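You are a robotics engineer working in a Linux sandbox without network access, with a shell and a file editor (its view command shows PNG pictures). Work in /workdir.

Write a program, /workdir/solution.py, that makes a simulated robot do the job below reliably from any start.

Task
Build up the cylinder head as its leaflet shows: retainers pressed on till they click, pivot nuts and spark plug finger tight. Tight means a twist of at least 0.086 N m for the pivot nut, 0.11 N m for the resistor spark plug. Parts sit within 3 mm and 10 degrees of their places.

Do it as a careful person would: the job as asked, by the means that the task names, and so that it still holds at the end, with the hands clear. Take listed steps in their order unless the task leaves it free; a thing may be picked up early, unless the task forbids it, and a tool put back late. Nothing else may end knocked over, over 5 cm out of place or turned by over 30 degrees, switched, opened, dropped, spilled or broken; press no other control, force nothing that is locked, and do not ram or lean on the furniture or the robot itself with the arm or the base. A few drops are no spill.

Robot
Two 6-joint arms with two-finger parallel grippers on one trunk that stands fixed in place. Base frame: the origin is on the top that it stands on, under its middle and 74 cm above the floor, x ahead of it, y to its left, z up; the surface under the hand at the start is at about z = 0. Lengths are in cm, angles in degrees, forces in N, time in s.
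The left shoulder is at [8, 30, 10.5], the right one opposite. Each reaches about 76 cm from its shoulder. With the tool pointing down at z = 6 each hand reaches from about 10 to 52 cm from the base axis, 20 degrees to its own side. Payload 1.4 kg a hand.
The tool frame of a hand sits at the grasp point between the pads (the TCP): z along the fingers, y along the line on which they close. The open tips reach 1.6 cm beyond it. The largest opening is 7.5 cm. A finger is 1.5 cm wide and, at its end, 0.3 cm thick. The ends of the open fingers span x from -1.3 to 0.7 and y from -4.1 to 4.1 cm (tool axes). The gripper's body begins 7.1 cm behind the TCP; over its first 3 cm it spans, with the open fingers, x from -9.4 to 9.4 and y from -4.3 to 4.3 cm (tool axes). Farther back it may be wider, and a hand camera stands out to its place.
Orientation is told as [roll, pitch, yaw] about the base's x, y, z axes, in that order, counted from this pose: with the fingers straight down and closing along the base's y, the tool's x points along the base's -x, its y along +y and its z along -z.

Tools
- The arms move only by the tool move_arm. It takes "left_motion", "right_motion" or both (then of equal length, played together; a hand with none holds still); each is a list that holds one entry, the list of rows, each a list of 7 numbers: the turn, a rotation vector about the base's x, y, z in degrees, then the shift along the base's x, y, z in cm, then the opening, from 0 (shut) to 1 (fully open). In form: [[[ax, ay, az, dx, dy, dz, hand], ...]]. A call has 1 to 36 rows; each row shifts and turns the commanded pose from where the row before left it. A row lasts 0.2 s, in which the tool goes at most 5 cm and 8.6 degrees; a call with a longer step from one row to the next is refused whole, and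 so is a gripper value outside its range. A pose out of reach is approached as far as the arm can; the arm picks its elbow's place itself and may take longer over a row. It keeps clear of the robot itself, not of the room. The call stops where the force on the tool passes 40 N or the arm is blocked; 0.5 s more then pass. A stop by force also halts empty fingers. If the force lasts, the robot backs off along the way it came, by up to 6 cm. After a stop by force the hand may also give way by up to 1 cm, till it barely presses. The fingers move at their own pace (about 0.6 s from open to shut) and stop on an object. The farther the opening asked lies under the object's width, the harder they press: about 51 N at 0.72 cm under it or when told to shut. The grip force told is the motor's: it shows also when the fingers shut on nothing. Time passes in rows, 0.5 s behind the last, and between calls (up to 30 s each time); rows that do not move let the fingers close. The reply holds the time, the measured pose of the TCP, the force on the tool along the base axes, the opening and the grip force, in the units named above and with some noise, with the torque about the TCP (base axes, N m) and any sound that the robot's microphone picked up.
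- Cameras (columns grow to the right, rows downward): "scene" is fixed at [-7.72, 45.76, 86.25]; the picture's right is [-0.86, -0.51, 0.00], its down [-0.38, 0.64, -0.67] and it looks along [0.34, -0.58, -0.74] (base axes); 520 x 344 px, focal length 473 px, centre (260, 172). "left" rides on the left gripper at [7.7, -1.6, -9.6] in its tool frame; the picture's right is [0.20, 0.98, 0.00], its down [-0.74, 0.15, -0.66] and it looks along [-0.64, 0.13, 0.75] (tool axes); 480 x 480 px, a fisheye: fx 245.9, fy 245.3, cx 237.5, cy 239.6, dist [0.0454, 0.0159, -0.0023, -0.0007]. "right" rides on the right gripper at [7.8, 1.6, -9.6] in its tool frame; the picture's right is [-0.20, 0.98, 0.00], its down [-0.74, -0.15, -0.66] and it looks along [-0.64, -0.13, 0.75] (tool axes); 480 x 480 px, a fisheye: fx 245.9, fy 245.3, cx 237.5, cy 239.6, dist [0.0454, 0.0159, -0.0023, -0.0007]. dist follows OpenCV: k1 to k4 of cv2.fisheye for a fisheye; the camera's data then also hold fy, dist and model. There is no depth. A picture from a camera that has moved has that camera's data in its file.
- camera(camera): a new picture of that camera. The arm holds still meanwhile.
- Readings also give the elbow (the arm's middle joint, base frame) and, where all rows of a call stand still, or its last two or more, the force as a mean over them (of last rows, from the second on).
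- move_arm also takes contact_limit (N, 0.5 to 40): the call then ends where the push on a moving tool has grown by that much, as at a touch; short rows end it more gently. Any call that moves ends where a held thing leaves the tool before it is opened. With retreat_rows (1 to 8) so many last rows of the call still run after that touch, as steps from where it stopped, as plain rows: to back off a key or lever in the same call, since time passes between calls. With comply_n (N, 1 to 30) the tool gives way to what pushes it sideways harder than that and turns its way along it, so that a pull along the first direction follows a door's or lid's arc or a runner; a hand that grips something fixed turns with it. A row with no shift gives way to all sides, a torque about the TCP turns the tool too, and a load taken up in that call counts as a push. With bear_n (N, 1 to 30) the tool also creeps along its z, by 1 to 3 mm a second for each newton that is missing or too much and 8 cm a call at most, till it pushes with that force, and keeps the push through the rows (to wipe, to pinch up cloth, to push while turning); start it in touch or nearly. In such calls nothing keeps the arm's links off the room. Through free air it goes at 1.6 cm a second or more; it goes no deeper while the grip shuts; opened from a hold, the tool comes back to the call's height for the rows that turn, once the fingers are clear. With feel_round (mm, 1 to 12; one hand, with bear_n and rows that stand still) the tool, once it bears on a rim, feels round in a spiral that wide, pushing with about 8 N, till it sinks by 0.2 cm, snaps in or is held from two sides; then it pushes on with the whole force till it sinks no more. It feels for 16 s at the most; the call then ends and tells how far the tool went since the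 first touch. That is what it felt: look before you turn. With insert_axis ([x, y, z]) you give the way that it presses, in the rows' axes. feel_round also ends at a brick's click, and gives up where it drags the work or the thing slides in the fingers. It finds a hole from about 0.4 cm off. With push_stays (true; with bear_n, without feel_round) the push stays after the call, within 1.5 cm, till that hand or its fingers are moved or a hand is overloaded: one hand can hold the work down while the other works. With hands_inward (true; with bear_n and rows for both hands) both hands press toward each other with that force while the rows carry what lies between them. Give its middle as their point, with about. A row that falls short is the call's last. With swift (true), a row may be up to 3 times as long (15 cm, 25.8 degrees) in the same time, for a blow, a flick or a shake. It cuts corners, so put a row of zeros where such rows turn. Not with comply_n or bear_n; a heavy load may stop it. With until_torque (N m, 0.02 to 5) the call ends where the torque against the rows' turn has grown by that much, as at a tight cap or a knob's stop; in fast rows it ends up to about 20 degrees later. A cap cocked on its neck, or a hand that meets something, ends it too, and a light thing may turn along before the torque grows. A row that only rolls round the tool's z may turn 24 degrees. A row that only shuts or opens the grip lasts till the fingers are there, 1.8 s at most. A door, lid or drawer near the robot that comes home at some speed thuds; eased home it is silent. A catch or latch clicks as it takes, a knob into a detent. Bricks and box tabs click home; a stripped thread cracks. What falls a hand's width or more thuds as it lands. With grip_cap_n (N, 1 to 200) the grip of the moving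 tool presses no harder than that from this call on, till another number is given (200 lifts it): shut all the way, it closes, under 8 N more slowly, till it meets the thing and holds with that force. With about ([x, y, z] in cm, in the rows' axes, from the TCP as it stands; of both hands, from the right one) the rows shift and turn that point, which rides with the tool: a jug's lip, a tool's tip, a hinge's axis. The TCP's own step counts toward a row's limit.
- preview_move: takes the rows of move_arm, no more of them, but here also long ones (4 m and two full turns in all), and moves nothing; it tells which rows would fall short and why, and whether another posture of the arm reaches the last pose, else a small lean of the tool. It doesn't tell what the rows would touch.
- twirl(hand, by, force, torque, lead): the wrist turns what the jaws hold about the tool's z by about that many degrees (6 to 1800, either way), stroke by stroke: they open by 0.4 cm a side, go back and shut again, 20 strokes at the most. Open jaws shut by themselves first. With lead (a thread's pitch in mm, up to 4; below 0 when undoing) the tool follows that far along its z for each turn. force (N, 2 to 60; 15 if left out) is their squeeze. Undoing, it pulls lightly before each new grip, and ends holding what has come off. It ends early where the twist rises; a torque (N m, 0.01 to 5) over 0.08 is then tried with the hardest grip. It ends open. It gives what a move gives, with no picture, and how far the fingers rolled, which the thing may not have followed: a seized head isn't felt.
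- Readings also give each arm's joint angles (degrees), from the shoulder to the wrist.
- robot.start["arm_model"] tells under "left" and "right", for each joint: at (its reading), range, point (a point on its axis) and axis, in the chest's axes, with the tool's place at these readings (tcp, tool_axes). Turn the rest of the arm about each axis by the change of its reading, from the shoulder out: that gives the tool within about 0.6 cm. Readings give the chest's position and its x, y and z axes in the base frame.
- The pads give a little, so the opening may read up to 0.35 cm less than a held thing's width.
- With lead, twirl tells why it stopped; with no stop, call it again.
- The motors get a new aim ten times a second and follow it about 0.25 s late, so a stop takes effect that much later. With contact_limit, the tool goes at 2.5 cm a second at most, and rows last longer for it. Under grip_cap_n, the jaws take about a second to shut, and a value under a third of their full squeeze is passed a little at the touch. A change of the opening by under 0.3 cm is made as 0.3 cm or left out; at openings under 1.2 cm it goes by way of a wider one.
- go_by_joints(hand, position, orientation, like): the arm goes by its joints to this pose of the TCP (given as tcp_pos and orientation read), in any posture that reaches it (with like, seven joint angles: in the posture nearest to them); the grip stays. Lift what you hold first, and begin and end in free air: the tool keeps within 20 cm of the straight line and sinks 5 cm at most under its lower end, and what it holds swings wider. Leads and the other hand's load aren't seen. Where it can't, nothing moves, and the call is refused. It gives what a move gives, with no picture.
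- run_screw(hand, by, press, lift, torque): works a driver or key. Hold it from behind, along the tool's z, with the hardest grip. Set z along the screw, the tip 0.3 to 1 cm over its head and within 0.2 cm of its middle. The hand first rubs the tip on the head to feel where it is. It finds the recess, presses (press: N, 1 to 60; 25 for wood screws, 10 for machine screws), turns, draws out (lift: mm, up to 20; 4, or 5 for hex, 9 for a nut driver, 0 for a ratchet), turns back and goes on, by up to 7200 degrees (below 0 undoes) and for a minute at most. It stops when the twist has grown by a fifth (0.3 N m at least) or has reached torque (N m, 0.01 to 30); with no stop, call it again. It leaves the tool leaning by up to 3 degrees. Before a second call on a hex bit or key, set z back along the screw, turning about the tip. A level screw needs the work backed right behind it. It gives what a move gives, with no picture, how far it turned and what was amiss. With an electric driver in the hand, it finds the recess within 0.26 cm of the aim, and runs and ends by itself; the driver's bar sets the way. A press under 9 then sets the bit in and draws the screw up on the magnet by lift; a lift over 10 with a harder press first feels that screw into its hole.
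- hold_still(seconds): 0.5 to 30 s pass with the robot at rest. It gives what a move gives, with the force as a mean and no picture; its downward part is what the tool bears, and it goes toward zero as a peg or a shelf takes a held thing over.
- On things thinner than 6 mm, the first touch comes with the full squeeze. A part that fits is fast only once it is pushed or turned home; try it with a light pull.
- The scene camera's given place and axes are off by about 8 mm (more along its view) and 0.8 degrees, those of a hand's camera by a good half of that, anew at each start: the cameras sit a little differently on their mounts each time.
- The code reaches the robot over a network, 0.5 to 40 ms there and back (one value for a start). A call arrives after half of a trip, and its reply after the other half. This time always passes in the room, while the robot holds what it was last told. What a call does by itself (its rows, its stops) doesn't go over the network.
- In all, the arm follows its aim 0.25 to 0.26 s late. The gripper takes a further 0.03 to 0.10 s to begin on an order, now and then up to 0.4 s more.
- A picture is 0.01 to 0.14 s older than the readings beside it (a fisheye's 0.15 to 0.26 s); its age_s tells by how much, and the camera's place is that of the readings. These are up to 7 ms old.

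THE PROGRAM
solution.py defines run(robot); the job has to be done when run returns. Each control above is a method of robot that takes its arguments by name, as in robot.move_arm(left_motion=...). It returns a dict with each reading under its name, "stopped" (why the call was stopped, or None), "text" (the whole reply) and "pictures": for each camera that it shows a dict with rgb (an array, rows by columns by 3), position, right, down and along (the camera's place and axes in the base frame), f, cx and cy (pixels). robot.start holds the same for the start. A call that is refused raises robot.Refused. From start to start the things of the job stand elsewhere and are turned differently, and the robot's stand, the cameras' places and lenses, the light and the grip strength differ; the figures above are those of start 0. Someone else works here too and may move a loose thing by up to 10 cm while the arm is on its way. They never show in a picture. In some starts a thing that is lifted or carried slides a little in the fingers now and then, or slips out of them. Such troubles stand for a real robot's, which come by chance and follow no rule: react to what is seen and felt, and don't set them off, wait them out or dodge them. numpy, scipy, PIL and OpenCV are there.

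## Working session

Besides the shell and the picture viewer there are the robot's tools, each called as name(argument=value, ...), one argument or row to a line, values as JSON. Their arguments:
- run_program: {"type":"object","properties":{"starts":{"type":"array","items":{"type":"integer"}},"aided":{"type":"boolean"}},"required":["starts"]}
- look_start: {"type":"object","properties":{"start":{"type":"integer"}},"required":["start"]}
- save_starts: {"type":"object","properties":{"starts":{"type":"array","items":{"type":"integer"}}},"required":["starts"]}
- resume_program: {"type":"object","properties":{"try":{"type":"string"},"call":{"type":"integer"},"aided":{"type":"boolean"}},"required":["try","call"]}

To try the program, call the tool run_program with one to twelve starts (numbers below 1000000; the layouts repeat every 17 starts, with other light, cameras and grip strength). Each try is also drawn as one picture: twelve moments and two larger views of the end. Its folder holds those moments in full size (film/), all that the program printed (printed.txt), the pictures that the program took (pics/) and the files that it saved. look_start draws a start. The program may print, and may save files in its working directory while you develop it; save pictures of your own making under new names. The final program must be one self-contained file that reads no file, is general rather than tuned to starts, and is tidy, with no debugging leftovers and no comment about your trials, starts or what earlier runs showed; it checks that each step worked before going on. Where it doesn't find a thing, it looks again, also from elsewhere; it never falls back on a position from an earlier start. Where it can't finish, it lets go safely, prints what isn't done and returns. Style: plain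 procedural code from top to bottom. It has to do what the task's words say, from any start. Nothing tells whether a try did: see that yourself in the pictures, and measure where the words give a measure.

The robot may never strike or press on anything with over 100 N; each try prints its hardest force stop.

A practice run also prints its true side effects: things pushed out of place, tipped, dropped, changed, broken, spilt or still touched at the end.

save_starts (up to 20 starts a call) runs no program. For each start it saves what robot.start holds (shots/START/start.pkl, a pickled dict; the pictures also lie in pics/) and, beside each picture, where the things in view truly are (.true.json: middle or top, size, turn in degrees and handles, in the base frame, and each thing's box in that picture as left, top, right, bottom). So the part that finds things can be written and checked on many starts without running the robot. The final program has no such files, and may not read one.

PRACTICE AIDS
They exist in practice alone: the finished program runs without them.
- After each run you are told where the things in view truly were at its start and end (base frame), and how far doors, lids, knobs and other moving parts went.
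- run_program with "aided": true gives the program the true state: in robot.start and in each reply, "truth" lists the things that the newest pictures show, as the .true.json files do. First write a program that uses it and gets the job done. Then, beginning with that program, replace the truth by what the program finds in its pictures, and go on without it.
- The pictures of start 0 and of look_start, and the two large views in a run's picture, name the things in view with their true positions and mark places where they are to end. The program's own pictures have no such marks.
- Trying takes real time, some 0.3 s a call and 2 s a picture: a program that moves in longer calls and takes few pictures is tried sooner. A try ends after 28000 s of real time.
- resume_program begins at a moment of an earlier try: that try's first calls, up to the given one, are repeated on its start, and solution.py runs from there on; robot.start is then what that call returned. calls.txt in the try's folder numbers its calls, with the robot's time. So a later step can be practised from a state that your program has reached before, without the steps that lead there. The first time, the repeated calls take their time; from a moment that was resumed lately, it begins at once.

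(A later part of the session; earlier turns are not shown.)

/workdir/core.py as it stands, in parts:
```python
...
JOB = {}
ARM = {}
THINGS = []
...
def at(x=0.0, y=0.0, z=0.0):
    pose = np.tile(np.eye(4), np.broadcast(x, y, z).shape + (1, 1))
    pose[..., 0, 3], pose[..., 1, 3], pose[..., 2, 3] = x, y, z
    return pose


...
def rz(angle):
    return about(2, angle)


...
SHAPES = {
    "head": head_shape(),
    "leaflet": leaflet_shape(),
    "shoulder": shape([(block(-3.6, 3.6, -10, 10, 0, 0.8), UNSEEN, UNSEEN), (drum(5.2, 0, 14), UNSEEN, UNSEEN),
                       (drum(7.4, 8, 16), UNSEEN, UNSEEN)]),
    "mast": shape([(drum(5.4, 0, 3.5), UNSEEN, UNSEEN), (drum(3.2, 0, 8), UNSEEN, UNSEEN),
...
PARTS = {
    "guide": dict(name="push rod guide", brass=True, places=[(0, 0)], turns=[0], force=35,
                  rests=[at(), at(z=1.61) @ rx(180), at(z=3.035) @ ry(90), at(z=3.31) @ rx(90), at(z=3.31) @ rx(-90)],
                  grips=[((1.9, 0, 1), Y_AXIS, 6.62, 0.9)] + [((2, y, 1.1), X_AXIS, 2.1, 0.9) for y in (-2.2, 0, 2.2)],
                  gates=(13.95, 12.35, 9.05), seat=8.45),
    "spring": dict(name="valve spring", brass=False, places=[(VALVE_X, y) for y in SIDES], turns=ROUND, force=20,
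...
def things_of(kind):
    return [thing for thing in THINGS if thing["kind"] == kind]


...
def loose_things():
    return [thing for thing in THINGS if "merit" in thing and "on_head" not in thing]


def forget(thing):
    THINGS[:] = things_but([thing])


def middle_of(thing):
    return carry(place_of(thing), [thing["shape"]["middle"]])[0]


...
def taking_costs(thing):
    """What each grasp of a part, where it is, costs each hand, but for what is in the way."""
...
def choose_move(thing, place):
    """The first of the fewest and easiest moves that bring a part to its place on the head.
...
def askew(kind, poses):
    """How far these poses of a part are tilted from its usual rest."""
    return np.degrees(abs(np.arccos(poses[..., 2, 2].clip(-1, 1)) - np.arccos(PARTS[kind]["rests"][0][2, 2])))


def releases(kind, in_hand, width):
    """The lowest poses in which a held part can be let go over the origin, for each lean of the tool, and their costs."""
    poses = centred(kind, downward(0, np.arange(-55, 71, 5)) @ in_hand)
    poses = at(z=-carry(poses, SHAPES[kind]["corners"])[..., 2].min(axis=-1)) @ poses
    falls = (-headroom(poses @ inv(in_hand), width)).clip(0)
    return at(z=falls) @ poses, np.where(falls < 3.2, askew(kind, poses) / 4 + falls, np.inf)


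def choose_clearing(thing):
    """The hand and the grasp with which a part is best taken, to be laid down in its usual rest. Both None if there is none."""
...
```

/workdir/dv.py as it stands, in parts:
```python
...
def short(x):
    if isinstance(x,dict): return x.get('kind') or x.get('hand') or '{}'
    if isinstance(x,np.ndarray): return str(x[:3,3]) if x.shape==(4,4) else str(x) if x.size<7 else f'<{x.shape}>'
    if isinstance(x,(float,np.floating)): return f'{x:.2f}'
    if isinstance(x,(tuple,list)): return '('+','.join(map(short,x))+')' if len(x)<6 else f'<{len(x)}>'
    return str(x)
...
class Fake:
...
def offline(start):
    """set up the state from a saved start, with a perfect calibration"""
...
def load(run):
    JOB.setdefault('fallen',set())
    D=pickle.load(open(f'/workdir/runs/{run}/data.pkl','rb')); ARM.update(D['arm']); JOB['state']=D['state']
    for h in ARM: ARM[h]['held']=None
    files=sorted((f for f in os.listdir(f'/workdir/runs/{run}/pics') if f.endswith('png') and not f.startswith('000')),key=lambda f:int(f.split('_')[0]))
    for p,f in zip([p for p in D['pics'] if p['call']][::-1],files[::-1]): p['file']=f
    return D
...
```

```bash
cd /workdir && export OMP_NUM_THREADS=1; python - <<'EOF'
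from dv import *
offline(3); print(JOB['state'][36:],things_of('stand')[0]['pose'][:2,3])
for t in loose_things():
    if t['kind']!='rocker': forget(t)
th=things_of('rocker')[0]
for kind in ('rocker','guide'):
  th.update(kind=kind,shape=SHAPES[kind])
  for r in PARTS[kind]['rests'][1:3]:
    out=[]
    for yaw in range(0,360,45):
        th['pose']=at(30,15)@rz(yaw)@r
        h,g=choose_clearing(th); s='--'
        if h: p,c=releases(kind,inv(g['holding']),g['width']); s=f"{h[0]}{g['width']}/{askew(kind,p[c.argmin()]):.0f}/{g['skew']:.0f}"
        out.append(s)
    print(kind,r[2,:3].round(),*out,np.isfinite(taking_costs(th)).sum())
EOF
```

```text
[27. -9.  0.] [ 31.1 -26.9]
rocker [ 0.  0. -1.] r1.8/80/0 r1.8/80/0 l1.8/80/0 l1.8/80/0 r1.8/80/0 r1.8/80/0 l1.8/80/0 l1.8/80/0 513
rocker [0. 1. 0.] r5.95/0/0 r5.95/0/0 l5.95/20/0 l5.95/5/0 l5.95/0/0 l5.95/0/0 r5.95/0/0 r5.95/0/0 38
guide [ 0.  0. -1.] r2.1/80/0 l2.1/80/0 l6.62/80/0 r2.1/80/0 r2.1/80/0 r2.1/80/0 l6.62/80/0 r2.1/80/0 91
guide [-1.  0.  0.] l6.62/20/0 l6.62/0/0 l6.62/0/0 l6.62/0/0 r6.62/0/0 r6.62/0/0 r6.62/0/0 r6.62/0/0 43
```

run_program(
  starts=[8,13,14,15,27,28,29,30,31,36,37,38],
  aided=true,
)

```text
start 8: the program ran to its end; ended at 2469 s after 1138 calls; force stops 0; side effects: none; picture: runs/032_start8/film.png
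truly, at the start (base frame, cm): push rod guide middle [41.2, 9.5, 0.8], turned 171.0 degrees; valve spring middle [46.8, 18.7, 1.5], turned -127.0 degrees; push rod middle [41.1, -19.7, 6.1], turned -90.0 degrees; rocker arm middle [23.3, 6.8, 0.9], turned -97.0 degrees; valve spring middle [45.0, -12.8, 1.5], turned 14.0 degrees; push rod middle [41.1, -24.1, 6.1], turned -90.0 degrees; rocker arm middle [47.3, -4.0, 0.9], turned -53.0 degrees; spring retainer middle [37.1, 19.2, 0.5], turned 98.0 degrees; pivot nut middle [33.7, -15.5, 0.8], turned 24.0 degrees; spring retainer middle [29.7, 12.7, 0.5], turned -24.0 degrees; pivot nut middle [20.0, -15.6, 0.8], turned -122.0 degrees; resistor spark plug middle [37.0, 7.4, 0.9], turned -98.0 degrees; cylinder head leaflet middle [64.4, -8.2, 13.3], turned -85.0 degrees
truly, at the end (base frame, cm): push rod guide middle [38.0, -4.1, 9.3], turned -90.0 degrees; valve spring middle [34.6, -1.9, 10.0], turned -125.0 degrees; push rod middle [39.0, -2.0, 6.7], turned -75.0 degrees; rocker arm middle [36.9, -6.1, 13.0], turned -90.0 degrees; valve spring middle [34.5, -6.1, 10.0], turned -15.0 degrees; rocker arm middle [36.9, -1.9, 13.0], turned -90.0 degrees; spring retainer middle [34.5, -1.9, 11.6], turned 98.0 degrees; pivot nut middle [37.0, -1.9, 14.0], turned 71.0 degrees; spring retainer middle [34.5, -6.1, 11.6], turned -53.0 degrees; pivot nut middle [37.0, -6.1, 13.9], turned 95.0 degrees; resistor spark plug middle [29.8, -4.0, 11.0], turned -166.0 degrees
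END calls 1138 pics 339 t 2469.1 cpu 179

start 13: the program ran to its end; ended at 2513 s after 1174 calls; force stops 0; side effects: none; picture: runs/032_start13/film.png
truly, at the start (base frame, cm): push rod guide middle [41.5, 24.4, 0.8], turned -68.0 degrees; valve spring middle [37.4, 4.0, 1.5], turned 132.0 degrees; push rod middle [31.1, -9.7, 6.1], turned -90.0 degrees; rocker arm middle [14.6, -19.8, 0.9], turned 25.0 degrees; valve spring middle [24.7, 21.4, 1.5], turned 19.0 degrees; push rod middle [31.1, -14.1, 6.1], turned -90.0 degrees; rocker arm middle [22.2, -22.4, 0.9], turned 26.0 degrees; spring retainer middle [30.4, 22.3, 0.5], turned -118.0 degrees; pivot nut middle [11.6, 16.4, 0.8], turned 71.0 degrees; spring retainer middle [-0.6, 21.2, 0.5], turned 15.0 degrees; pivot nut middle [35.8, -12.6, 0.8], turned -161.0 degrees; resistor spark plug middle [16.9, -15.6, 0.9], turned 175.0 degrees; cylinder head leaflet middle [51.1, -3.1, 13.3], turned -91.0 degrees
truly, at the end (base frame, cm): push rod guide middle [28.0, 6.0, 9.3], turned -90.0 degrees; valve spring middle [24.5, 8.1, 10.0], turned -166.0 degrees; rocker arm middle [26.9, 8.1, 13.0], turned -91.0 degrees; valve spring middle [24.5, 3.9, 10.0], turned 8.0 degrees; rocker arm middle [26.9, 3.9, 13.0], turned -90.0 degrees; spring retainer middle [24.5, 3.9, 11.6], turned -131.0 degrees; pivot nut middle [27.0, 8.1, 14.0], turned -23.0 degrees; spring retainer middle [24.5, 8.1, 11.6], turned -98.0 degrees; resistor spark plug middle [19.8, 6.0, 11.0], turned 75.0 degrees
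END calls 1173 pics 365 t 2512.6 cpu 184

start 14: the program ran to its end; ended at 1978 s after 899 calls; force stops 0; side effects: none; picture: runs/032_start14/film.png
truly, at the start (base frame, cm): push rod guide middle [46.0, 21.4, 0.8], turned 88.0 degrees; valve spring middle [26.8, 8.3, 1.5], turned 77.0 degrees; push rod middle [41.1, -19.7, 6.1], turned -90.0 degrees; rocker arm middle [36.9, 11.0, 0.9], turned -173.0 degrees; valve spring middle [43.7, 7.7, 1.5], turned -20.0 degrees; push rod middle [41.1, -24.1, 6.1], turned -90.0 degrees; spring retainer middle [26.9, 16.0, 0.5], turned 60.0 degrees; pivot nut middle [25.5, -41.6, 0.8], turned 57.0 degrees; spring retainer middle [47.3, -9.9, 0.5], turned 56.0 degrees; pivot nut middle [19.4, -26.5, 0.8], turned -5.0 degrees; resistor spark plug middle [31.6, -24.7, 0.9], turned -103.0 degrees; cylinder head leaflet middle [61.1, 7.6, 13.3], turned -87.0 degrees
truly, at the end (base frame, cm): push rod guide middle [38.1, -4.0, 9.3], turned -91.0 degrees; valve spring middle [34.5, -6.1, 10.0], turned 14.0 degrees; push rod middle [39.0, -1.9, 6.7], turned -90.0 degrees; rocker arm middle [36.9, -1.8, 13.0], turned -88.0 degrees; valve spring middle [34.5, -1.9, 10.0], turned -4.0 degrees; rocker arm middle [36.9, -6.2, 13.0], turned -90.0 degrees; spring retainer middle [34.5, -1.9, 11.6], turned -1.0 degrees; pivot nut middle [37.0, -6.1, 14.0], turned 161.0 degrees; pivot nut middle [37.0, -1.9, 14.0], turned 151.0 degrees; resistor spark plug middle [29.8, -4.0, 11.0], turned 82.0 degrees
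END calls 899 pics 256 t 1978.4 cpu 139

start 15: the program ran to its end; ended at 2046 s after 922 calls; force stops 0; side effects: none; picture: runs/032_start15/film.png
truly, at the start (base frame, cm): push rod guide middle [47.4, 2.8, 0.8], turned -114.0 degrees; valve spring middle [26.0, 37.6, 1.5], turned 114.0 degrees; push rod middle [41.1, 0.3, 6.1], turned -90.0 degrees; rocker arm middle [38.3, -19.7, 0.9], turned -63.0 degrees; valve spring middle [29.6, 27.0, 1.5], turned 107.0 degrees; push rod middle [41.1, -4.1, 6.1], turned -90.0 degrees; rocker arm middle [35.1, 1.0, 0.9], turned 63.0 degrees; spring retainer middle [39.6, 33.3, 0.5], turned 95.0 degrees; pivot nut middle [14.6, -8.4, 0.8], turned -49.0 degrees; spring retainer middle [41.7, 26.0, 0.5], turned -94.0 degrees; pivot nut middle [18.7, 13.3, 0.8], turned -123.0 degrees; resistor spark plug middle [24.5, 10.8, 0.9], turned -155.0 degrees; cylinder head leaflet middle [65.6, 8.8, 13.3], turned -80.0 degrees
truly, at the end (base frame, cm): push rod guide middle [38.0, 16.0, 9.3], turned -90.0 degrees; valve spring middle [34.5, 18.1, 10.0], turned 133.0 degrees; rocker arm middle [36.9, 13.9, 13.0], turned -90.0 degrees; valve spring middle [34.5, 13.9, 10.0], turned 106.0 degrees; rocker arm middle [36.9, 18.1, 13.0], turned -93.0 degrees; spring retainer middle [34.5, 13.9, 11.6], turned 80.0 degrees; pivot nut middle [37.0, 13.9, 14.0], turned -159.0 degrees; spring retainer middle [34.5, 18.1, 11.6], turned 23.0 degrees; pivot nut middle [37.0, 18.1, 13.9], turned 7.0 degrees; resistor spark plug middle [29.8, 16.0, 11.0], turned -89.0 degrees
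END calls 922 pics 253 t 2046.5 cpu 128

start 27: the program ran to its end; ended at 4146 s after 1717 calls; force stops 1, the hardest at 40 N; side effects: none; picture: runs/032_start27/film.png
truly, at the start (base frame, cm): push rod guide middle [36.4, 24.3, 0.8], turned -159.0 degrees; valve spring middle [44.8, 30.0, 1.5], turned 101.0 degrees; push rod middle [41.1, -9.7, 6.1], turned -90.0 degrees; rocker arm middle [47.6, 12.8, 0.9], turned -177.0 degrees; valve spring middle [23.7, 5.9, 1.5], turned 129.0 degrees; push rod middle [41.1, -14.1, 6.1], turned -90.0 degrees; rocker arm middle [17.1, -22.0, 0.9], turned -8.0 degrees; spring retainer middle [23.9, 36.3, 0.5], turned -45.0 degrees; pivot nut middle [22.6, 14.1, 0.8], turned -83.0 degrees; spring retainer middle [33.0, 15.6, 0.5], turned -106.0 degrees; pivot nut middle [26.5, -23.5, 0.8], turned -4.0 degrees; resistor spark plug middle [26.0, -0.9, 0.9], turned -139.0 degrees; cylinder head leaflet middle [65.7, 9.8, 13.3], turned -94.0 degrees
truly, at the end (base frame, cm): push rod guide middle [38.1, 6.1, 9.3], turned -89.0 degrees; valve spring middle [34.5, 3.8, 10.0], turned 102.0 degrees; rocker arm middle [36.8, 4.0, 13.0], turned -91.0 degrees; valve spring middle [34.5, 8.2, 10.0], turned 132.0 degrees; rocker arm middle [36.9, 8.2, 13.0], turned -87.0 degrees; spring retainer middle [34.5, 3.9, 11.6], turned -39.0 degrees; pivot nut middle [37.0, 3.9, 14.0], turned 76.0 degrees; spring retainer middle [34.5, 8.1, 11.6], turned -35.0 degrees; pivot nut middle [33.9, 6.4, 9.9], turned 175.0 degrees; resistor spark plug middle [29.8, 6.0, 11.0], turned -131.0 degrees
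END calls 1717 pics 314 t 4146.4 cpu 163

start 28: the program ran to its end; ended at 2061 s after 924 calls; force stops 0; side effects: none; picture: runs/032_start28/film.png
truly, at the start (base frame, cm): push rod guide middle [17.4, -5.2, 0.8], turned 149.0 degrees; valve spring middle [19.8, 15.7, 1.5], turned -3.0 degrees; push rod middle [36.1, -14.7, 6.1], turned -90.0 degrees; rocker arm middle [53.0, -17.0, 0.9], turned 6.0 degrees; valve spring middle [16.3, 3.6, 1.5], turned 146.0 degrees; push rod middle [36.1, -19.1, 6.1], turned -90.0 degrees; rocker arm middle [21.5, 10.1, 0.9], turned -77.0 degrees; spring retainer middle [5.1, 12.9, 0.5], turned 121.0 degrees; pivot nut middle [32.3, -15.7, 0.8], turned -168.0 degrees; spring retainer middle [38.3, 16.9, 0.5], turned 128.0 degrees; pivot nut middle [28.2, -8.6, 0.8], turned 21.0 degrees; resistor spark plug middle [40.5, 7.9, 0.9], turned 37.0 degrees; cylinder head leaflet middle [56.9, 14.0, 13.3], turned -88.0 degrees
truly, at the end (base frame, cm): push rod guide middle [33.0, 1.0, 9.3], turned -90.0 degrees; valve spring middle [29.4, 3.1, 10.0], turned 88.0 degrees; rocker arm middle [31.9, -1.1, 13.0], turned -90.0 degrees; valve spring middle [29.5, -1.1, 10.0], turned 73.0 degrees; rocker arm middle [31.9, 3.1, 13.0], turned -90.0 degrees; spring retainer middle [29.5, 3.1, 11.6], turned 141.0 degrees; pivot nut middle [32.0, 3.1, 14.0], turned 71.0 degrees; spring retainer middle [29.5, -1.1, 11.6], turned 143.0 degrees; pivot nut middle [32.0, -1.1, 13.9], turned 67.0 degrees; resistor spark plug middle [24.8, 1.0, 11.0], turned 77.0 degrees
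END calls 924 pics 274 t 2060.9 cpu 146

start 29: the program ran to its end; ended at 2128 s after 964 calls; force stops 0; side effects: none; picture: runs/032_start29/film.png
truly, at the start (base frame, cm): push rod guide middle [19.3, 2.0, 0.8], turned -176.0 degrees; valve spring middle [46.6, 7.3, 1.5], turned 154.0 degrees; push rod middle [41.1, -29.7, 6.1], turned -90.0 degrees; rocker arm middle [33.1, -25.9, 0.9], turned -126.0 degrees; valve spring middle [19.0, -9.4, 1.5], turned 117.0 degrees; push rod middle [41.1, -34.2, 6.1], turned -90.0 degrees; rocker arm middle [33.6, -0.9, 0.9], turned -82.0 degrees; spring retainer middle [23.3, -9.5, 0.5], turned 94.0 degrees; pivot nut middle [29.1, -49.6, 0.8], turned 100.0 degrees; spring retainer middle [34.4, 8.4, 0.5], turned -4.0 degrees; pivot nut middle [28.6, -42.4, 0.8], turned 114.0 degrees; resistor spark plug middle [20.2, -39.4, 0.9], turned 68.0 degrees; cylinder head leaflet middle [59.6, -25.5, 13.3], turned -81.0 degrees
truly, at the end (base frame, cm): push rod guide middle [38.1, -14.0, 9.3], turned -91.0 degrees; valve spring middle [34.5, -11.9, 10.0], turned 113.0 degrees; push rod middle [39.0, -16.2, 6.7], turned -75.0 degrees; rocker arm middle [36.8, -16.1, 13.0], turned -91.0 degrees; valve spring middle [34.5, -16.1, 10.0], turned 57.0 degrees; push rod middle [39.0, -12.0, 6.7], turned -75.0 degrees; rocker arm middle [36.9, -11.9, 13.0], turned -93.0 degrees; spring retainer middle [34.5, -11.9, 11.6], turned 110.0 degrees; pivot nut middle [37.0, -11.9, 14.0], turned 174.0 degrees; spring retainer middle [34.5, -16.1, 11.6], turned -65.0 degrees; pivot nut middle [37.0, -16.1, 13.9], turned 127.0 degrees; resistor spark plug middle [29.8, -14.0, 11.0], turned 78.0 degrees
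END calls 964 pics 274 t 2127.6 cpu 137

start 30: the program ran to its end; ended at 2715 s after 1420 calls; force stops 0; side effects: none; picture: runs/032_start30/film.png
truly, at the start (base frame, cm): push rod guide middle [41.5, 24.4, 0.8], turned -68.0 degrees; valve spring middle [37.4, 4.0, 1.5], turned 132.0 degrees; push rod middle [31.1, -9.7, 6.1], turned -90.0 degrees; rocker arm middle [14.6, -19.8, 0.9], turned 25.0 degrees; valve spring middle [24.7, 21.4, 1.5], turned 19.0 degrees; push rod middle [31.1, -14.1, 6.1], turned -90.0 degrees; rocker arm middle [22.2, -22.4, 0.9], turned 26.0 degrees; spring retainer middle [30.4, 22.3, 0.5], turned -118.0 degrees; pivot nut middle [11.6, 16.4, 0.8], turned 71.0 degrees; pivot nut middle [35.8, -12.6, 0.8], turned -161.0 degrees; resistor spark plug middle [16.9, -15.6, 0.9], turned 175.0 degrees; cylinder head leaflet middle [51.1, -3.1, 13.3], turned -91.0 degrees
truly, at the end (base frame, cm): push rod guide middle [28.0, 6.0, 9.3], turned -90.0 degrees; valve spring middle [24.5, 8.1, 10.0], turned -165.0 degrees; rocker arm middle [26.9, 8.1, 13.0], turned -90.0 degrees; valve spring middle [24.5, 3.9, 10.0], turned -8.0 degrees; rocker arm middle [26.9, 3.9, 13.0], turned -91.0 degrees; pivot nut middle [27.0, 8.1, 14.0], turned -7.0 degrees; spring retainer middle [24.5, 8.1, 11.6], turned -143.0 degrees; pivot nut middle [27.0, 3.9, 13.9], turned -165.0 degrees; resistor spark plug middle [47.7, 39.4, 0.9], turned -93.0 degrees
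Not done: spark plug
END calls 1418 pics 506 t 2715.3 cpu 251

start 31: the program ran to its end; ended at 1896 s after 885 calls; force stops 0; side effects: none; picture: runs/032_start31/film.png
truly, at the start (base frame, cm): push rod guide middle [46.0, 21.4, 0.8], turned 88.0 degrees; valve spring middle [26.8, 8.3, 1.5], turned 77.0 degrees; push rod middle [41.1, -19.7, 6.1], turned -90.0 degrees; rocker arm middle [36.9, 11.0, 0.9], turned -173.0 degrees; valve spring middle [43.7, 7.7, 1.5], turned -20.0 degrees; push rod middle [41.1, -24.1, 6.1], turned -90.0 degrees; rocker arm middle [22.0, -14.0, 0.9], turned 47.0 degrees; spring retainer middle [26.9, 16.0, 0.5], turned 60.0 degrees; pivot nut middle [25.5, -41.6, 0.8], turned 57.0 degrees; spring retainer middle [47.3, -9.9, 0.5], turned 56.0 degrees; pivot nut middle [19.4, -26.5, 0.8], turned -5.0 degrees; resistor spark plug middle [31.6, -24.7, 0.9], turned -103.0 degrees; cylinder head leaflet middle [61.1, 7.6, 13.3], turned -87.0 degrees
truly, at the end (base frame, cm): push rod guide middle [38.1, -4.0, 9.3], turned -91.0 degrees; valve spring middle [34.5, -6.1, 10.0], turned 14.0 degrees; push rod middle [39.0, -2.0, 6.7], turned -76.0 degrees; rocker arm middle [36.8, -1.9, 13.0], turned -93.0 degrees; valve spring middle [34.5, -1.9, 10.0], turned -22.0 degrees; rocker arm middle [36.9, -6.0, 13.0], turned -90.0 degrees; spring retainer middle [34.5, -1.9, 11.6], turned 13.0 degrees; pivot nut middle [37.0, -1.9, 14.0], turned 166.0 degrees; spring retainer middle [34.5, -6.1, 11.6], turned -20.0 degrees; pivot nut middle [37.0, -6.1, 13.9], turned 141.0 degrees; resistor spark plug middle [29.8, -4.0, 11.0], turned 77.0 degrees
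END calls 885 pics 254 t 1896.3 cpu 131

start 36: the program ran to its end; ended at 1876 s after 866 calls; force stops 0; side effects: none; picture: runs/032_start36/film.png
truly, at the start (base frame, cm): push rod guide middle [19.4, 1.0, 0.8], turned -97.0 degrees; valve spring middle [41.3, 31.9, 1.5], turned -130.0 degrees; push rod middle [41.1, -9.7, 6.1], turned -90.0 degrees; rocker arm middle [54.4, -15.9, 0.9], turned -11.0 degrees; valve spring middle [47.4, 3.1, 1.5], turned -11.0 degrees; push rod middle [41.1, -14.1, 6.1], turned -90.0 degrees; rocker arm middle [22.3, 16.6, 0.9], turned -42.0 degrees; spring retainer middle [34.7, 20.8, 0.5], turned -170.0 degrees; pivot nut middle [36.6, -4.4, 0.8], turned 9.0 degrees; spring retainer middle [41.1, 18.3, 0.5], turned 123.0 degrees; pivot nut middle [49.6, -4.2, 0.8], turned 124.0 degrees; resistor spark plug middle [24.2, -3.5, 0.9], turned 33.0 degrees; cylinder head leaflet middle [65.4, 13.9, 13.3], turned -82.0 degrees
truly, at the end (base frame, cm): push rod guide middle [38.0, 6.0, 9.3], turned -90.0 degrees; valve spring middle [34.5, 3.9, 10.0], turned -144.0 degrees; rocker arm middle [36.9, 8.1, 13.0], turned -91.0 degrees; valve spring middle [34.5, 8.0, 10.0], turned 66.0 degrees; push rod middle [38.9, 8.0, 6.7], turned -60.0 degrees; rocker arm middle [36.9, 3.9, 13.0], turned -88.0 degrees; spring retainer middle [34.5, 3.9, 11.6], turned -172.0 degrees; pivot nut middle [37.0, 3.9, 13.9], turned 64.0 degrees; spring retainer middle [34.5, 8.1, 11.6], turned 124.0 degrees; pivot nut middle [37.0, 8.1, 14.0], turned -7.0 degrees; resistor spark plug middle [29.8, 6.0, 11.5], turned 74.0 degrees
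Not done: spark plug
END calls 866 pics 276 t 1876.2 cpu 141

start 37: the program did not end by itself; ended at 408 s after 201 calls; force stops 0; side effects: none; picture: runs/032_start37/film.png
truly, at the start (base frame, cm): push rod guide middle [4.9, -10.8, 0.8], turned -6.0 degrees; valve spring middle [10.8, -1.4, 1.5], turned 171.0 degrees; push rod middle [31.1, -24.7, 6.1], turned -90.0 degrees; rocker arm middle [12.4, -17.7, 0.9], turned -19.0 degrees; valve spring middle [37.0, -9.1, 1.5], turned 74.0 degrees; push rod middle [31.1, -29.1, 6.1], turned -90.0 degrees; rocker arm middle [18.5, 12.5, 0.9], turned -148.0 degrees; spring retainer middle [15.0, -1.7, 0.5], turned -69.0 degrees; pivot nut middle [16.0, -27.2, 0.8], turned 143.0 degrees; spring retainer middle [37.9, -4.3, 0.5], turned -82.0 degrees; pivot nut middle [26.0, -36.3, 0.8], turned -28.0 degrees; resistor spark plug middle [36.1, -25.3, 0.9], turned -7.0 degrees; cylinder head leaflet middle [54.2, -12.2, 13.3], turned -97.0 degrees
truly, at the end (base frame, cm): push rod guide middle [28.0, -9.0, 9.3], turned -90.0 degrees; valve spring middle [24.5, -11.1, 10.0], turned 95.0 degrees; push rod middle [31.1, -24.7, 6.1], turned -90.0 degrees; rocker arm middle [12.4, -17.7, 0.9], turned -19.0 degrees; valve spring middle [24.5, -6.9, 10.0], turned -16.0 degrees; push rod middle [31.1, -29.1, 6.1], turned -90.0 degrees; rocker arm middle [18.5, 12.5, 0.9], turned -148.0 degrees; spring retainer middle [15.0, -1.7, 0.5], turned -69.0 degrees; pivot nut middle [16.0, -27.2, 0.8], turned 143.0 degrees; spring retainer middle [37.9, -4.3, 0.5], turned -82.0 degrees; pivot nut middle [26.0, -36.3, 0.8], turned -28.0 degrees; resistor spark plug middle [36.1, -25.3, 0.9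], turned -7.0 degrees; cylinder head leaflet middle [54.2, -12.2, 13.3], turned -97.0 degrees

start 38: the program ran to its end; ended at 2187 s after 994 calls; force stops 0; side effects: none; picture: runs/032_start38/film.png
truly, at the start (base frame, cm): push rod guide middle [48.0, 3.0, 0.8], turned 86.0 degrees; valve spring middle [38.9, 6.6, 1.5], turned 72.0 degrees; push rod middle [41.1, -19.7, 6.1], turned -90.0 degrees; rocker arm middle [26.3, 9.9, 0.9], turned -66.0 degrees; valve spring middle [32.6, 25.9, 1.5], turned 100.0 degrees; push rod middle [41.1, -24.1, 6.1], turned -90.0 degrees; rocker arm middle [46.5, -9.3, 0.9], turned 110.0 degrees; spring retainer middle [40.4, 14.7, 0.5], turned 40.0 degrees; pivot nut middle [46.6, -30.5, 0.8], turned 166.0 degrees; spring retainer middle [20.2, -16.2, 0.5], turned -61.0 degrees; pivot nut middle [36.6, -33.5, 0.8], turned -53.0 degrees; resistor spark plug middle [20.4, -1.6, 0.9], turned -104.0 degrees; cylinder head leaflet middle [64.4, -3.2, 13.3], turned -98.0 degrees
truly, at the end (base frame, cm): push rod guide middle [38.1, -4.1, 9.3], turned -90.0 degrees; valve spring middle [34.5, -6.1, 10.0], turned 73.0 degrees; rocker arm middle [36.9, -1.9, 13.0], turned -90.0 degrees; valve spring middle [34.5, -1.9, 10.0], turned 85.0 degrees; rocker arm middle [36.8, -6.1, 13.0], turned -88.0 degrees; spring retainer middle [34.5, -1.9, 11.6], turned 52.0 degrees; pivot nut middle [37.0, -1.9, 14.0], turned -82.0 degrees; spring retainer middle [34.5, -6.1, 11.6], turned -51.0 degrees; pivot nut middle [37.0, -6.1, 13.9], turned -174.0 degrees; resistor spark plug middle [29.8, -4.0, 11.0], turned 105.0 degrees
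END calls 994 pics 275 t 2187.4 cpu 150
```

```bash
cd /workdir; tail -12 runs/032_start37/log.txt | cut -c1-220; cat runs/032_start37/printed.txt | tail -5; tail -3 runs/032_start37/calls.txt | cut -c1-200; echo ---36; sed -n '/step 11/,$p' runs/032_start36/log.txt | cut -c1-210 | tail -32
```

```text
[175]   see_on_table right spring 5 -> True 0.61 [38.11 -9.13  1.54] 
[181] pick right spring {} -> True F [0.6, 0.1, -1.0] w 1.98 T[37.0, -9.3, 4.6] y75.0 t0 z[3.0, 6.1] (3s)
[185]  watch left spring right (-3,0,2.70,5.40) -> True  
[187]   locate right True -> [-3.14  1.85 13.71] tilt [-2.32  1.32] s 0.70 0.10 ih [ 0.57  0.06 -0.29 -2.37] F [0.3, 0.6, 0.6] w 1.98 T[23.9, -7.2, 15.1] y-16.0 t1 z[13.6, 16.6] 
[191]   locate right True -> [-2.5   2.02 12.72] tilt [-0.06  0.31] s 0.71 0.08 ih [ 0.55  0.04 -0.25 -2.36] F [1.3, 2.0, 1.1] w 1.98 T[24.5, -7.0, 14.1] y-16.0 t2 z[12.6, 15.7] 
[194]   locate right True -> [-2.12  1.91 10.77] tilt [ 3.42 -0.23] s 0.71 0.00 ih [ 0.21 -0.05  0.45  1.11] F [0.2, 1.6, 0.0] w 1.98 T[24.5, -7.0, 12.8] y-16.0 t2 z[11.3, 14.3] 
[197]   locate right True -> [-1.99  1.98  7.91] tilt [ 3.04 -1.03] s 0.74 -0.01 ih [ 0.14 -0.05  0.54  0.8 ] F [0.2, 0.9, 2.7] w 1.98 T[24.6, -7.0, 10.0] y-16.0 t2 z[8.5, 11.6] 
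[197]  pass_gates right [-2.5   2.1   8.45] True -> True  (2s)
[201]   see_seated right spring True -> 0.56 T[24.5, -6.9, 10.0] y-16.0 t0 z[8.5, 11.5] 
[201]  seated right spring True True -> True  
[201] insert right (-2.50,2.10) -> True  (11s)
=== step 3 retainer (-2.5, -2.1) call 201 t 403.5 cpu 71
199 403.5 s move_arm
200 406.5 s camera
201 408.0 s camera
---36
=== step 11 plug (-7.2, 0) call 824 t 1782.2 cpu 134
[824] choose_move plug (-7.20,0) -> (6.85,right,{},None) at [22.96 -3.31  0.97] lean 45 skew 0.0 w 2.17 
[827]   see_on_table right plug 25 -> True 0.67 [23.36 -3.43  0.97] 
[829]   see_on_table right plug 8 -> True 0.72 [23.57 -3.65  0.97] 
[833]   feel_table right plug -> True 1.47 
[834]   see_on_table right plug 5 -> True 0.68 [23.49 -3.44  0.98] 
[840] pick right plug {} -> True F [-1.6, 0.8, -1.1] w 2.07 T[24.3, -3.5, 4.0] y32.0 t91 z[2.9, 5.1] 
[845]  watch left plug right (-3,0,1.09,2.17) -> True  (2s)
[847]   locate right True -> [-7.03 -0.    9.78] tilt [1.98 0.18] s 0.64 -0.01 ih [ 0.1  -0.01 -0.01 -0.96] F [0.6, -2.0, -1.0] w 2.07 T[30.1, 5.9, 13.4] y74.0 t3 z[9.8, 17.1] 
[851]   locate right True -> [-7.29  0.15  8.87] tilt [ 0.53 -0.38] s 0.71 0.02 ih [ 0.09 -0.07  0.09 -0.92] F [-0.5, 0.6, 0.4] w 2.07 T[29.7, 6.0, 12.6] y74.0 t1 z[8.9, 16.3] 
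[856]   locate right True -> [-7.16  0.    8.98] tilt [0.81 0.13] s 0.72 0.05 ih [ 0.14 -0.07  0.08 -1.59] F [-0.2, 0.1, 0.5] w 2.07 T[29.8, 5.9, 12.7] y74.0 t1 z[9.0, 16.3] 
[859]   locate right True -> [-6.94  0.06  7.81] tilt [-2.37  0.27] s 0.72 -0.00 ih [ 0.19 -0.09  0.1   1.48] F [-1.9, 1.7, 2.2] w 2.07 T[29.8, 6.0, 11.5] y74.0 t0 z[7.8, 15.1] 
[859]  pass_gates right [-7.2  0.   7.8] True -> True  
[863]   see_seated right plug True -> 0.52 T[29.8, 6.0, 11.5] y74.0 t0 z[7.8, 15.1] 
[863]  seated right plug True True -> True  
[863] insert right (-7.20,0) -> True  (4s)
[863]  choose_turn left plug -> (0.44,10,30,120)  
[863]  choose_turn right plug -> (0.79,15,110,120)  
[865]   travel left [28.57  6.02 17.73] 3.37 -> False NO WAY 
[865]  screw left plug 10 30 120 -> False  
[866]   travel right [28.85  5.84 17.71] 3.37 -> False NO WAY 
[866]  screw right plug 15 110 120 -> False  
[866]   travel left [28.57  6.02 17.73] 3.37 -> False NO WAY 
[866]  screw left plug 10 30 120 -> False  
[866]   travel right [28.85  5.84 17.71] 3.37 -> False NO WAY 
[866]  screw right plug 15 110 120 -> False  
[866] tighten plug -> False  
[866] empty_hand left -> None  
[866] empty_hand right -> None  
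Not done: spark plug
END calls 866 pics 276 t 1876.2 cpu 141
```

```bash
cd /workdir && sed -n '/step 9/,/step 11/p' runs/032_start27/log.txt | grep -v "see_on_table\|feel_table" | cut -c1-200 | head -70
```

```text
=== step 9 nut (0, -2.1) call 635 t 1173.6 cpu 137
[635] choose_move nut (0,-2.10) -> (6.88,right,{},None) at [22.   14.21  0.75] lean 45 skew 0.0 w 1.73 
[635] choose_move nut (0,-2.10) -> (6.97,right,{},None) at [ 25.63 -23.88   0.75] lean 40 skew 0.0 w 1.73 
[650] pick right nut {} -> True F [-0.5, -0.1, -1.3] w 1.62 T[22.6, 14.1, 3.7] y-83.0 t90 z[2.9, 4.4] 
[655]  watch left nut right (-3,0,1.03,2.05) -> True  (2s)
[657]   locate right True -> [ 0.01 -2.14 15.37] tilt [-1.88  0.25] s 0.63 0.12 ih [0.05 0.02 0.05 1.95] F [-0.2, -1.9, -0.4] w 1.62 T[37.0, 3.9, 16.6] y75.0 t0 z[15.5, 17.8] 
[661]   locate right True -> [-0.01 -2.05 14.48] tilt [ 0.83 -0.55] s 0.64 0.13 ih [0.05 0.02 0.06 1.59] F [0.5, 2.8, 0.1] w 1.62 T[37.0, 4.0, 15.7] y75.0 t3 z[14.5, 16.9] 
[664]   locate right True -> [-0.01 -2.15 13.58] tilt [-1.16  0.08] s 0.64 0.11 ih [ 0.13  0.04 -0.07  3.5 ] F [0.0, 2.8, 1.5] w 1.62 T[37.0, 3.9, 14.7] y76.0 t0 z[13.5, 15.9] 
[664]  pass_gates right [ 0.  -2.1 13.5] True -> True  
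[668]   see_seated right nut True -> 0.75 T[37.0, 3.9, 14.7] y76.0 t0 z[13.5, 15.8] 
[668]  seated right nut True True -> True  
[668] insert right (0,-2.10) -> True  (3s)
[668]  choose_turn left nut -> (1.98,30,20,120)  
[668]  choose_turn right nut -> (2.78,40,110,120)  
[751]   ! move_arm tighten/screw ['stopped in row 3 (left hand): the torque grew by the amount asked; the commanded pose is now the measured one']
[755]   ! move_arm tighten/screw ['stopped in row 3 (left hand): the torque grew by the amount asked; the commanded pose is now the measured one']
[757]  screw left nut 30 20 120 -> True  
[758]   see_seated left nut False -> 0.78 T[37.0, 3.9, 14.0] y76.0 t0 z[12.8, 15.1] 
[758]  seated left nut False True -> True  
[758] tighten nut -> True  
=== step 10 nut (0, 2.1) call 758 t 1531.3 cpu 143
[758] choose_move nut (0,2.10) -> (7.07,right,{},None) at [ 25.63 -23.88   0.75] lean 35 skew 0.0 w 1.73 
[772] pick right nut {} -> True F [-0.1, 0.4, -1.8] w 1.62 T[26.3, -23.5, 4.0] y-2.0 t90 z[3.3, 4.8] 
[776]  watch left nut right (-3,0,1.03,2.05) -> True  (2s)
[778]   locate right True -> [ 0.26  2.07 15.44] tilt [-4.23  0.95] s 0.73 0.09 ih [-0.    0.02  0.03  4.59] F [-1.1, -1.8, -0.1] w 1.62 T[37.2, 8.1, 16.6] y76.0 t0 z[15.4, 17.8] 
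[784]   locate right True -> [-0.2   2.28 14.4 ] tilt [ 2.6  -0.88] s 0.69 0.11 ih [0.   0.02 0.05 2.18] F [-0.1, 0.2, 0.8] w 1.62 T[36.9, 8.3, 15.6] y75.0 t5 z[14.3, 16.8] 
[791]   locate right True -> [ 0.15  2.06 14.23] tilt [-0.99  0.64] s 0.72 0.10 ih [-0.12 -0.    0.19  3.43] F [-0.6, 1.2, 0.2] w 1.62 T[37.1, 8.1, 15.6] y75.0 t3 z[14.4, 16.8] 
[798]   locate right True -> [-0.06  2.04 14.95] tilt [ 0.14 -0.58] s 0.67 0.13 ih [-0.04  0.02  0.05  3.07] F [0.3, 1.7, 0.0] w 1.62 T[37.0, 8.1, 16.2] y77.0 t5 z[14.9, 17.4] 
[806]   locate right True -> [ 0.18  2.11 13.37] tilt [ 0.67 -0.66] s 0.69 0.08 ih [-0.27 -0.02  0.39  1.18] F [-0.1, 2.5, 2.4] w 1.62 T[37.1, 8.1, 14.9] y83.0 t4 z[13.7, 16.1] 
[806]  pass_gates right [ 0.   2.1 13.5] True -> True  
[810]   see_seated right nut True -> 0.42 T[34.9, 7.8, 13.5] y107.0 t91 z[12.8, 14.3] 
[810]  seated right nut True True -> True  
[810] insert right (0,2.10) -> True  (4s)
[810]  choose_turn left nut -> (1.76,25,20,120)  
[810]  choose_turn right nut -> (4.04,30,80,60)  
[951]  screw left nut 25 20 120 -> False  
[961]   ! move_arm tighten/screw ['stopped in row 3 (right hand): the torque grew by the amount asked; the commanded pose is now the measured one']
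[972]   ! move_arm tighten/screw ['stopped in row 4 (right hand): the held thing left the tool; the commanded pose is now the measured one']
[988]   ! move_arm tighten/screw ['stopped in row 1 (right hand): the held thing left the tool; the commanded pose is now the measured one']
[1009]   ! move_arm tighten/screw ['stopped in row 2 (right hand): the torque grew by the amount asked; the commanded pose is now the measured one']
[1041]   ! move_arm tighten/screw ['stopped in row 2 (right hand): the torque grew by the amount asked; the commanded pose is now the measured one']
[1048]   ! move_arm tighten/screw ['stopped in row 2 (right hand): the held thing left the tool; the commanded pose is now the measured one']
[1057]   ! move_arm tighten/screw ['stopped in row 3 (right hand): the torque grew by the amount asked; the commanded pose is now the measured one']
[1085]   ! move_arm tighten/screw ['stopped in row 2 (right hand): the torque grew by the amount asked; the commanded pose is now the measured one']
[1108]   ! move_arm tighten/screw ['stopped in row 2 (right hand): the held thing left the tool; the commanded pose is now the measured one']
[1132]   ! move_arm tighten/screw ['stopped in row 2 (right hand): the held thing left the tool; the commanded pose is now the measured one']
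[1140]   ! move_arm tighten/screw ['stopped in row 2 (right hand): the held thing left the tool; the commanded pose is now the measured one']
[1160]   ! move_arm tighten/screw ['stopped in row 2 (right hand): the held thing left the tool; the commanded pose is now the measured one']
[1185]   ! move_arm tighten/screw ['stopped in row 2 (right hand): the torque grew by the amount asked; the commanded pose is now the measured one']
[1197]   ! move_arm tighten/screw ['stopped in row 2 (right hand): the torque grew by the amount asked; the commanded pose is now the measured one']
[1208]   ! move_arm tighten/screw ['stopped in row 2 (right hand): the held thing left the tool; the commanded pose is now the measured one']
[1224]  screw right nut 30 80 60 -> False  
[1365]  screw left nut 25 20 120 -> False  
[1376]   ! move_arm tighten/screw ['stopped in row 3 (right hand): the torque grew by the amount asked; the commanded pose is now the measured one']
[1384]   ! move_arm tighten/screw ['stopped in row 3 (right hand): the torque grew by the amount asked; the commanded pose is now the measured one']
[1392]   ! move_arm tighten/screw ['stopped in row 3 (right hand): the torque grew by the amount asked; the commanded pose is now the measured one']
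[1416]   ! move_arm tighten/screw ['stopped in row 2 (right hand): the torque grew by the amount asked; the commanded pose is now the measured one']
[1435]   ! move_arm tighten/screw ['stopped in row 1 (right hand): the held thing left the tool; the commanded pose is now the measured one']
[1448]   ! move_arm tighten/screw ['stopped in row 3 (right hand): the torque grew by the amount asked; the commanded pose is now the measured one']
[1464]   ! move_arm tighten/screw ['stopped in row 3 (right hand): the torque grew by the amount asked; the commanded pose is now the measured one']
[1484]   ! move_arm tighten/screw ['stopped in row 2 (right hand): the torque grew by the amount asked; the commanded pose is now the measured one']
[1492]   ! move_arm tighten/screw ['stopped in row 3 (right hand): the torque grew by the amount asked; the commanded pose is now the measured one']
[1512]   ! move_arm tighten/screw ['stopped in row 3 (right hand): the held thing left the tool; the commanded pose is now the measured one']
[1531]   ! move_arm tighten/screw ['stopped in row 2 (right hand): the held thing left the tool; the commanded pose is now the measured one']
[1539]   ! move_arm tighten/screw ['stopped in row 2 (right hand): the held thing left the tool; the commanded pose is now the measured one']
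[1548]   ! move_arm tighten/screw ['stopped in row 2 (right hand): the torque grew by the amount asked; the commanded pose is now the measured one']
[1552]   ! move_arm tighten/screw ['stopped in row 3 (right hand): the torque grew by the amount asked; the commanded pose is now the measured one']
[1554]  screw right nut 30 80 60 -> True  
[1555]   see_seated right nut False -> 0.34 T[37.0, 3.9, 14.0] y76.0 t0 z[12.8, 15.1] 
[1557]   watch right nut right (0) -> True  
```

```bash
cd /workdir && sed -n '/step 11/,$p' runs/032_start30/log.txt | grep -v "feel_table" | cut -c1-190 | awk 'NR<=32'; sed -n '/step 11/,$p' runs/032_start30/log.txt | grep "pick \|choose_move\|set_down\|insert" | cut -c1-150 | tail -22
```

```text
=== step 11 plug (-7.2, 0) call 854 t 1945.4 cpu 184
[854] choose_move plug (-7.20,0) -> (7.16,left,{},None) at [ 16.72 -14.71   0.97] lean 40 skew 0.0 w 2.17 
[856]   see_on_table left plug 25 -> True 0.72 [ 16.24 -14.86   0.97] 
[858]   see_on_table left plug 8 -> True 0.67 [ 16.23 -14.91   0.97] 
[862]   see_on_table left plug 5 -> True 0.71 [ 16.33 -14.67   1.09] 
[867] pick left plug {} -> True F [-0.2, 0.9, -1.0] w 2.07 T[16.7, -15.4, 3.8] y175.0 t91 z[2.8, 4.8] 
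[872]  watch right plug left (-3,0,1.09,2.17) -> True  
[874]   locate left True -> [-7.14  0.05  9.44] tilt [ 1.62 -0.43] s 0.63 0.08 ih [-0.05 -0.01  0.16 -1.56] F [0.7, 0.5, -0.3] w 2.07 T[20.0, 6.0, 13.1] y75.0 t2 z[9.4, 16.8] 
[881]   locate left True -> [-7.11  0.1   9.09] tilt [-0.55 -0.11] s 0.63 0.14 ih [-0.08  0.01  0.17 -1.21] F [0.2, 0.4, 0.0] w 2.07 T[19.9, 6.1, 12.8] y75.0 t0 z[9.1, 16.5] 
[886]   locate left True -> [-7.22 -0.02  9.01] tilt [0.53 0.6 ] s 0.64 0.10 ih [-0.07  0.01  0.17 -1.48] F [-0.2, -0.4, 0.0] w 2.07 T[19.8, 6.0, 12.7] y75.0 t1 z[9.1, 16.4] 
[887]   ! move_arm insert/pass_gates ["left hand out of reach, approached as far as the arm can: row 1 (row 1: the arm would meet the robot's body; short by 0.3 cm and 0.0 degrees)"]
[890]   locate left True -> [-7.23 -0.    9.  ] tilt [0.56 0.58] s 0.65 0.10 ih [-0.06 -0.    0.18 -1.54] F [0.3, -0.7, -0.1] w 2.07 T[19.8, 6.0, 12.7] y75.0 t1 z[9.0, 16.4] 
[893]   locate left True -> [-7.21  1.02  8.9 ] tilt [ 0.59 -0.33] s 0.65 0.09 ih [-0.08  0.01  0.17 -1.35] F [0.8, 0.2, -1.7] w 2.07 T[19.9, 7.0, 12.6] y75.0 t1 z[8.9, 16.3] 
[893]  pass_gates left [-7.2  0.   7.8] True -> False  
[896]   locate left True -> [-7.1   2.03  9.92] tilt [ 0.59 -0.46] s 0.61 0.07 ih [-0.1   0.02  0.2  -1.2 ] F [-0.4, 0.0, -2.6] w 2.07 T[20.0, 8.0, 13.6] y75.0 t1 z[10.0, 17.3] 
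[898]    ! move_arm insert/align/settle ["left hand out of reach, approached as far as the arm can: row 7 (row 7: the arm would meet the robot's body; short by 0.3 cm and 0.0 degrees)"]
[901]   locate left True -> [-7.1   0.08  9.26] tilt [ 0.21 -0.47] s 0.66 0.11 ih [-0.07  0.    0.16 -1.52] F [0.2, -0.1, 0.3] w 2.07 T[19.9, 6.1, 12.9] y76.0 t1 z[9.3, 16.6] 
[902]    ! move_arm insert/align/settle ["left hand out of reach, approached as far as the arm can: row 7 (row 7: the arm would meet the robot's body; short by 0.6 cm and 0.0 degrees)"]
[905]   locate left True -> [-7.02  0.14  9.18] tilt [-0.28 -0.72] s 0.65 0.03 ih [-0.06  0.    0.15 -1.6 ] F [0.1, -0.2, -0.3] w 2.07 T[20.0, 6.1, 12.9] y75.0 t1 z[9.2, 16.5] 
[906]    ! move_arm insert/align/settle ["left hand out of reach, approached as far as the arm can: row 6 (row 6: the arm would meet the robot's body; short by 0.4 cm and 0.0 degrees)"]
[909]   locate left True -> [-7.1   0.12  9.43] tilt [ 0.43 -1.79] s 0.63 0.11 ih [-0.04 -0.01  0.14 -2.91] F [-1.1, 0.4, 0.2] w 2.07 T[19.9, 6.0, 13.1] y75.0 t1 z[9.4, 16.8] 
[910]    ! move_arm insert/align/settle ["left hand out of reach, approached as far as the arm can: row 7 (row 7: the arm would meet the robot's body; short by 0.6 cm and 0.0 degrees)"]
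[912]   ! move_arm insert/pass_gates ["left hand out of reach, approached as far as the arm can: row 3 (row 3: the arm would meet the robot's body; short by 0.3 cm and 0.0 degrees)"]
[915]   locate left True -> [-6.96  0.15  9.08] tilt [-1.13  0.53] s 0.61 0.04 ih [-0.09 -0.02  0.13 -1.79] F [-0.3, -0.1, 0.1] w 2.07 T[20.0, 6.2, 12.8] y75.0 t1 z[9.1, 16.4] 
[916]    ! move_arm insert/pass_gates/wiggle ["left hand out of reach, approached as far as the arm can: row 29 (row 29: the arm would meet the robot's body; short by 0.3 cm and 0.0 degrees)
[919]   locate left True -> [-7.49  1.1   8.6 ] tilt [-1.02 -1.14] s 0.61 0.11 ih [-0.09  0.02  0.25 -1.6 ] F [0.8, 0.4, -1.0] w 2.07 T[19.4, 7.0, 12.3] y75.0 t1 z[8.6, 16.0] 
[919]  pass_gates left [-7.2  0.   7.8] True -> False  
[922]   locate left True -> [-7.37  1.18 10.  ] tilt [-2.02 -1.06] s 0.61 0.08 ih [-0.04  0.02  0.27 -0.64] F [0.3, 0.0, -2.0] w 2.07 T[19.4, 7.1, 13.7] y75.0 t1 z[10.0, 17.4] 
[923]    ! move_arm insert/align/settle ["left hand out of reach, approached as far as the arm can: row 7 (row 7: the arm would meet the robot's body; short by 0.3 cm and 0.0 degrees)"]
[926]   locate left True -> [-7.24  0.01  9.04] tilt [ 1.09 -0.5 ] s 0.66 0.01 ih [-0.05 -0.01  0.21 -1.87] F [0.3, -1.0, -0.3] w 2.07 T[19.8, 6.0, 12.7] y76.0 t1 z[9.1, 16.4] 
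[927]   ! move_arm insert/pass_gates ["left hand out of reach, approached as far as the arm can: row 5 (row 5: the arm would meet the robot's body; short by 0.3 cm and 0.0 degrees)"]
[930]   locate left True -> [-7.15 -0.1   9.05] tilt [ 0.91 -0.42] s 0.66 0.05 ih [ 0.04  0.08  0.28 -1.66] F [0.6, -0.8, -0.8] w 2.07 T[19.8, 6.0, 12.7] y76.0 t1 z[9.1, 16.4] 
[1327]   ! move_arm insert/pass_gates ["left hand out of reach, approached as far as the arm can: row 2 (row 2: the arm would meet the robot's body; s
[1338]    ! move_arm insert/align/settle ["left hand out of reach, approached as far as the arm can: row 6 (row 6: the arm would meet the robot's body
[1342]    ! move_arm insert/align/settle ["left hand out of reach, approached as far as the arm can: row 6 (row 6: the arm would meet the robot's body
[1346]    ! move_arm insert/align/settle ["left hand out of reach, approached as far as the arm can: row 1 (row 1: the arm would meet the robot's body
[1350]    ! move_arm insert/align/settle ["left hand out of reach, approached as far as the arm can: row 1 (row 1: the arm would meet the robot's body
[1352]   ! move_arm insert/pass_gates ["left hand out of reach, approached as far as the arm can: row 2 (row 2: the arm would meet the robot's body; s
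[1356]    ! move_arm insert/pass_gates/wiggle ["left hand out of reach, approached as far as the arm can: row 18 (row 18: the arm would meet the robot
[1363]    ! move_arm insert/align/settle ["left hand out of reach, approached as far as the arm can: row 5 (row 5: the arm would meet the robot's body
[1367]    ! move_arm insert/align/settle ["left hand out of reach, approached as far as the arm can: row 4 (row 4: the arm would meet the robot's body
[1371]    ! move_arm insert/align/settle ["left hand out of reach, approached as far as the arm can: row 6 (row 6: the arm would meet the robot's body
[1375]    ! move_arm insert/align/settle ["left hand out of reach, approached as far as the arm can: row 1 (row 1: the arm would meet the robot's body
[1377]   ! move_arm insert/pass_gates ["left hand out of reach, approached as far as the arm can: row 2 (row 2: the arm would meet the robot's body; s
[1381]    ! move_arm insert/pass_gates/wiggle ["left hand out of reach, approached as far as the arm can: row 30 (row 30: the arm would meet the robot
[1388]    ! move_arm insert/align/settle ["left hand out of reach, approached as far as the arm can: row 5 (row 5: the arm would meet the robot's body
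[1392]    ! move_arm insert/align/settle ["left hand out of reach, approached as far as the arm can: row 5 (row 5: the arm would meet the robot's body
[1396]    ! move_arm insert/align/settle ["left hand out of reach, approached as far as the arm can: row 1 (row 1: the arm would meet the robot's body
[1400]    ! move_arm insert/align/settle ["left hand out of reach, approached as far as the arm can: row 1 (row 1: the arm would meet the robot's body
[1402]   ! move_arm insert/pass_gates ["left hand out of reach, approached as far as the arm can: row 2 (row 2: the arm would meet the robot's body; s
[1406]    ! move_arm insert/pass_gates/wiggle ["left hand out of reach, approached as far as the arm can: row 29 (row 29: the arm would meet the robot
[1410] insert left (-7.20,0) -> False  (15s)
[1411]  set_down left [ 19.69 -15.23   1.03] -> False  
[1417]  set_down left [47.65 41.85  1.03] -> True  
```

```bash
cd /workdir && export OMP_NUM_THREADS=1; cat > t_ck.py <<'EOF'
from dv import *
def ck(run,n):
    D=load(run); J,A,T,c,start=pickle.load(open(f'runs/{run}/ck{n}.pkl','rb')); JOB.update(J,robot=Fake(start)); ARM.update(A); THINGS[:]=T
    for t in THINGS: t['shape']=SHAPES[t['kind']]
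    JOB['reply']=[r[3] for r in D['replies'] if r[0]<=c][-1] if D else None
EOF
ls runs/032_start37 | head -20; timeout 300 python - <<'EOF'
from dv import *
import resource
J,A,T,c,start=pickle.load(open('runs/032_start37/ck3.pkl','rb')); JOB.update(J,robot=Fake(start),reply=start); ARM.update(A); THINGS[:]=T
for t in THINGS: t['shape']=SHAPES[t['kind']]
for th in things_of('retainer'):
    t0=time.time(); print(middle_of(th),flush=True); m=choose_move(th,(-2.5,-2.1)); print(short(m),time.time()-t0,resource.getrusage(0).ru_maxrss/1e3,flush=True)
EOF
grep -h "choose_move.*s)$" runs/032_*/log.txt | sed 's/.*(\([0-9]*\)s)$/\1/' | sort -n | uniq -c | tail
```

```text
calls.txt
ck0.pkl
ck1.pkl
ck2.pkl
ck3.pkl
film
film.png
log.txt
pics
printed.txt
solution.py
[38.86 -4.68  0.45]
(4.99,right,{},None) 2.0642709732055664 171.812
[16.02 -1.99  0.45]
(5.22,right,{},None) 2.000304698944092 171.812
      4 2
      4 3
      1 4
      1 5
      1 8
```

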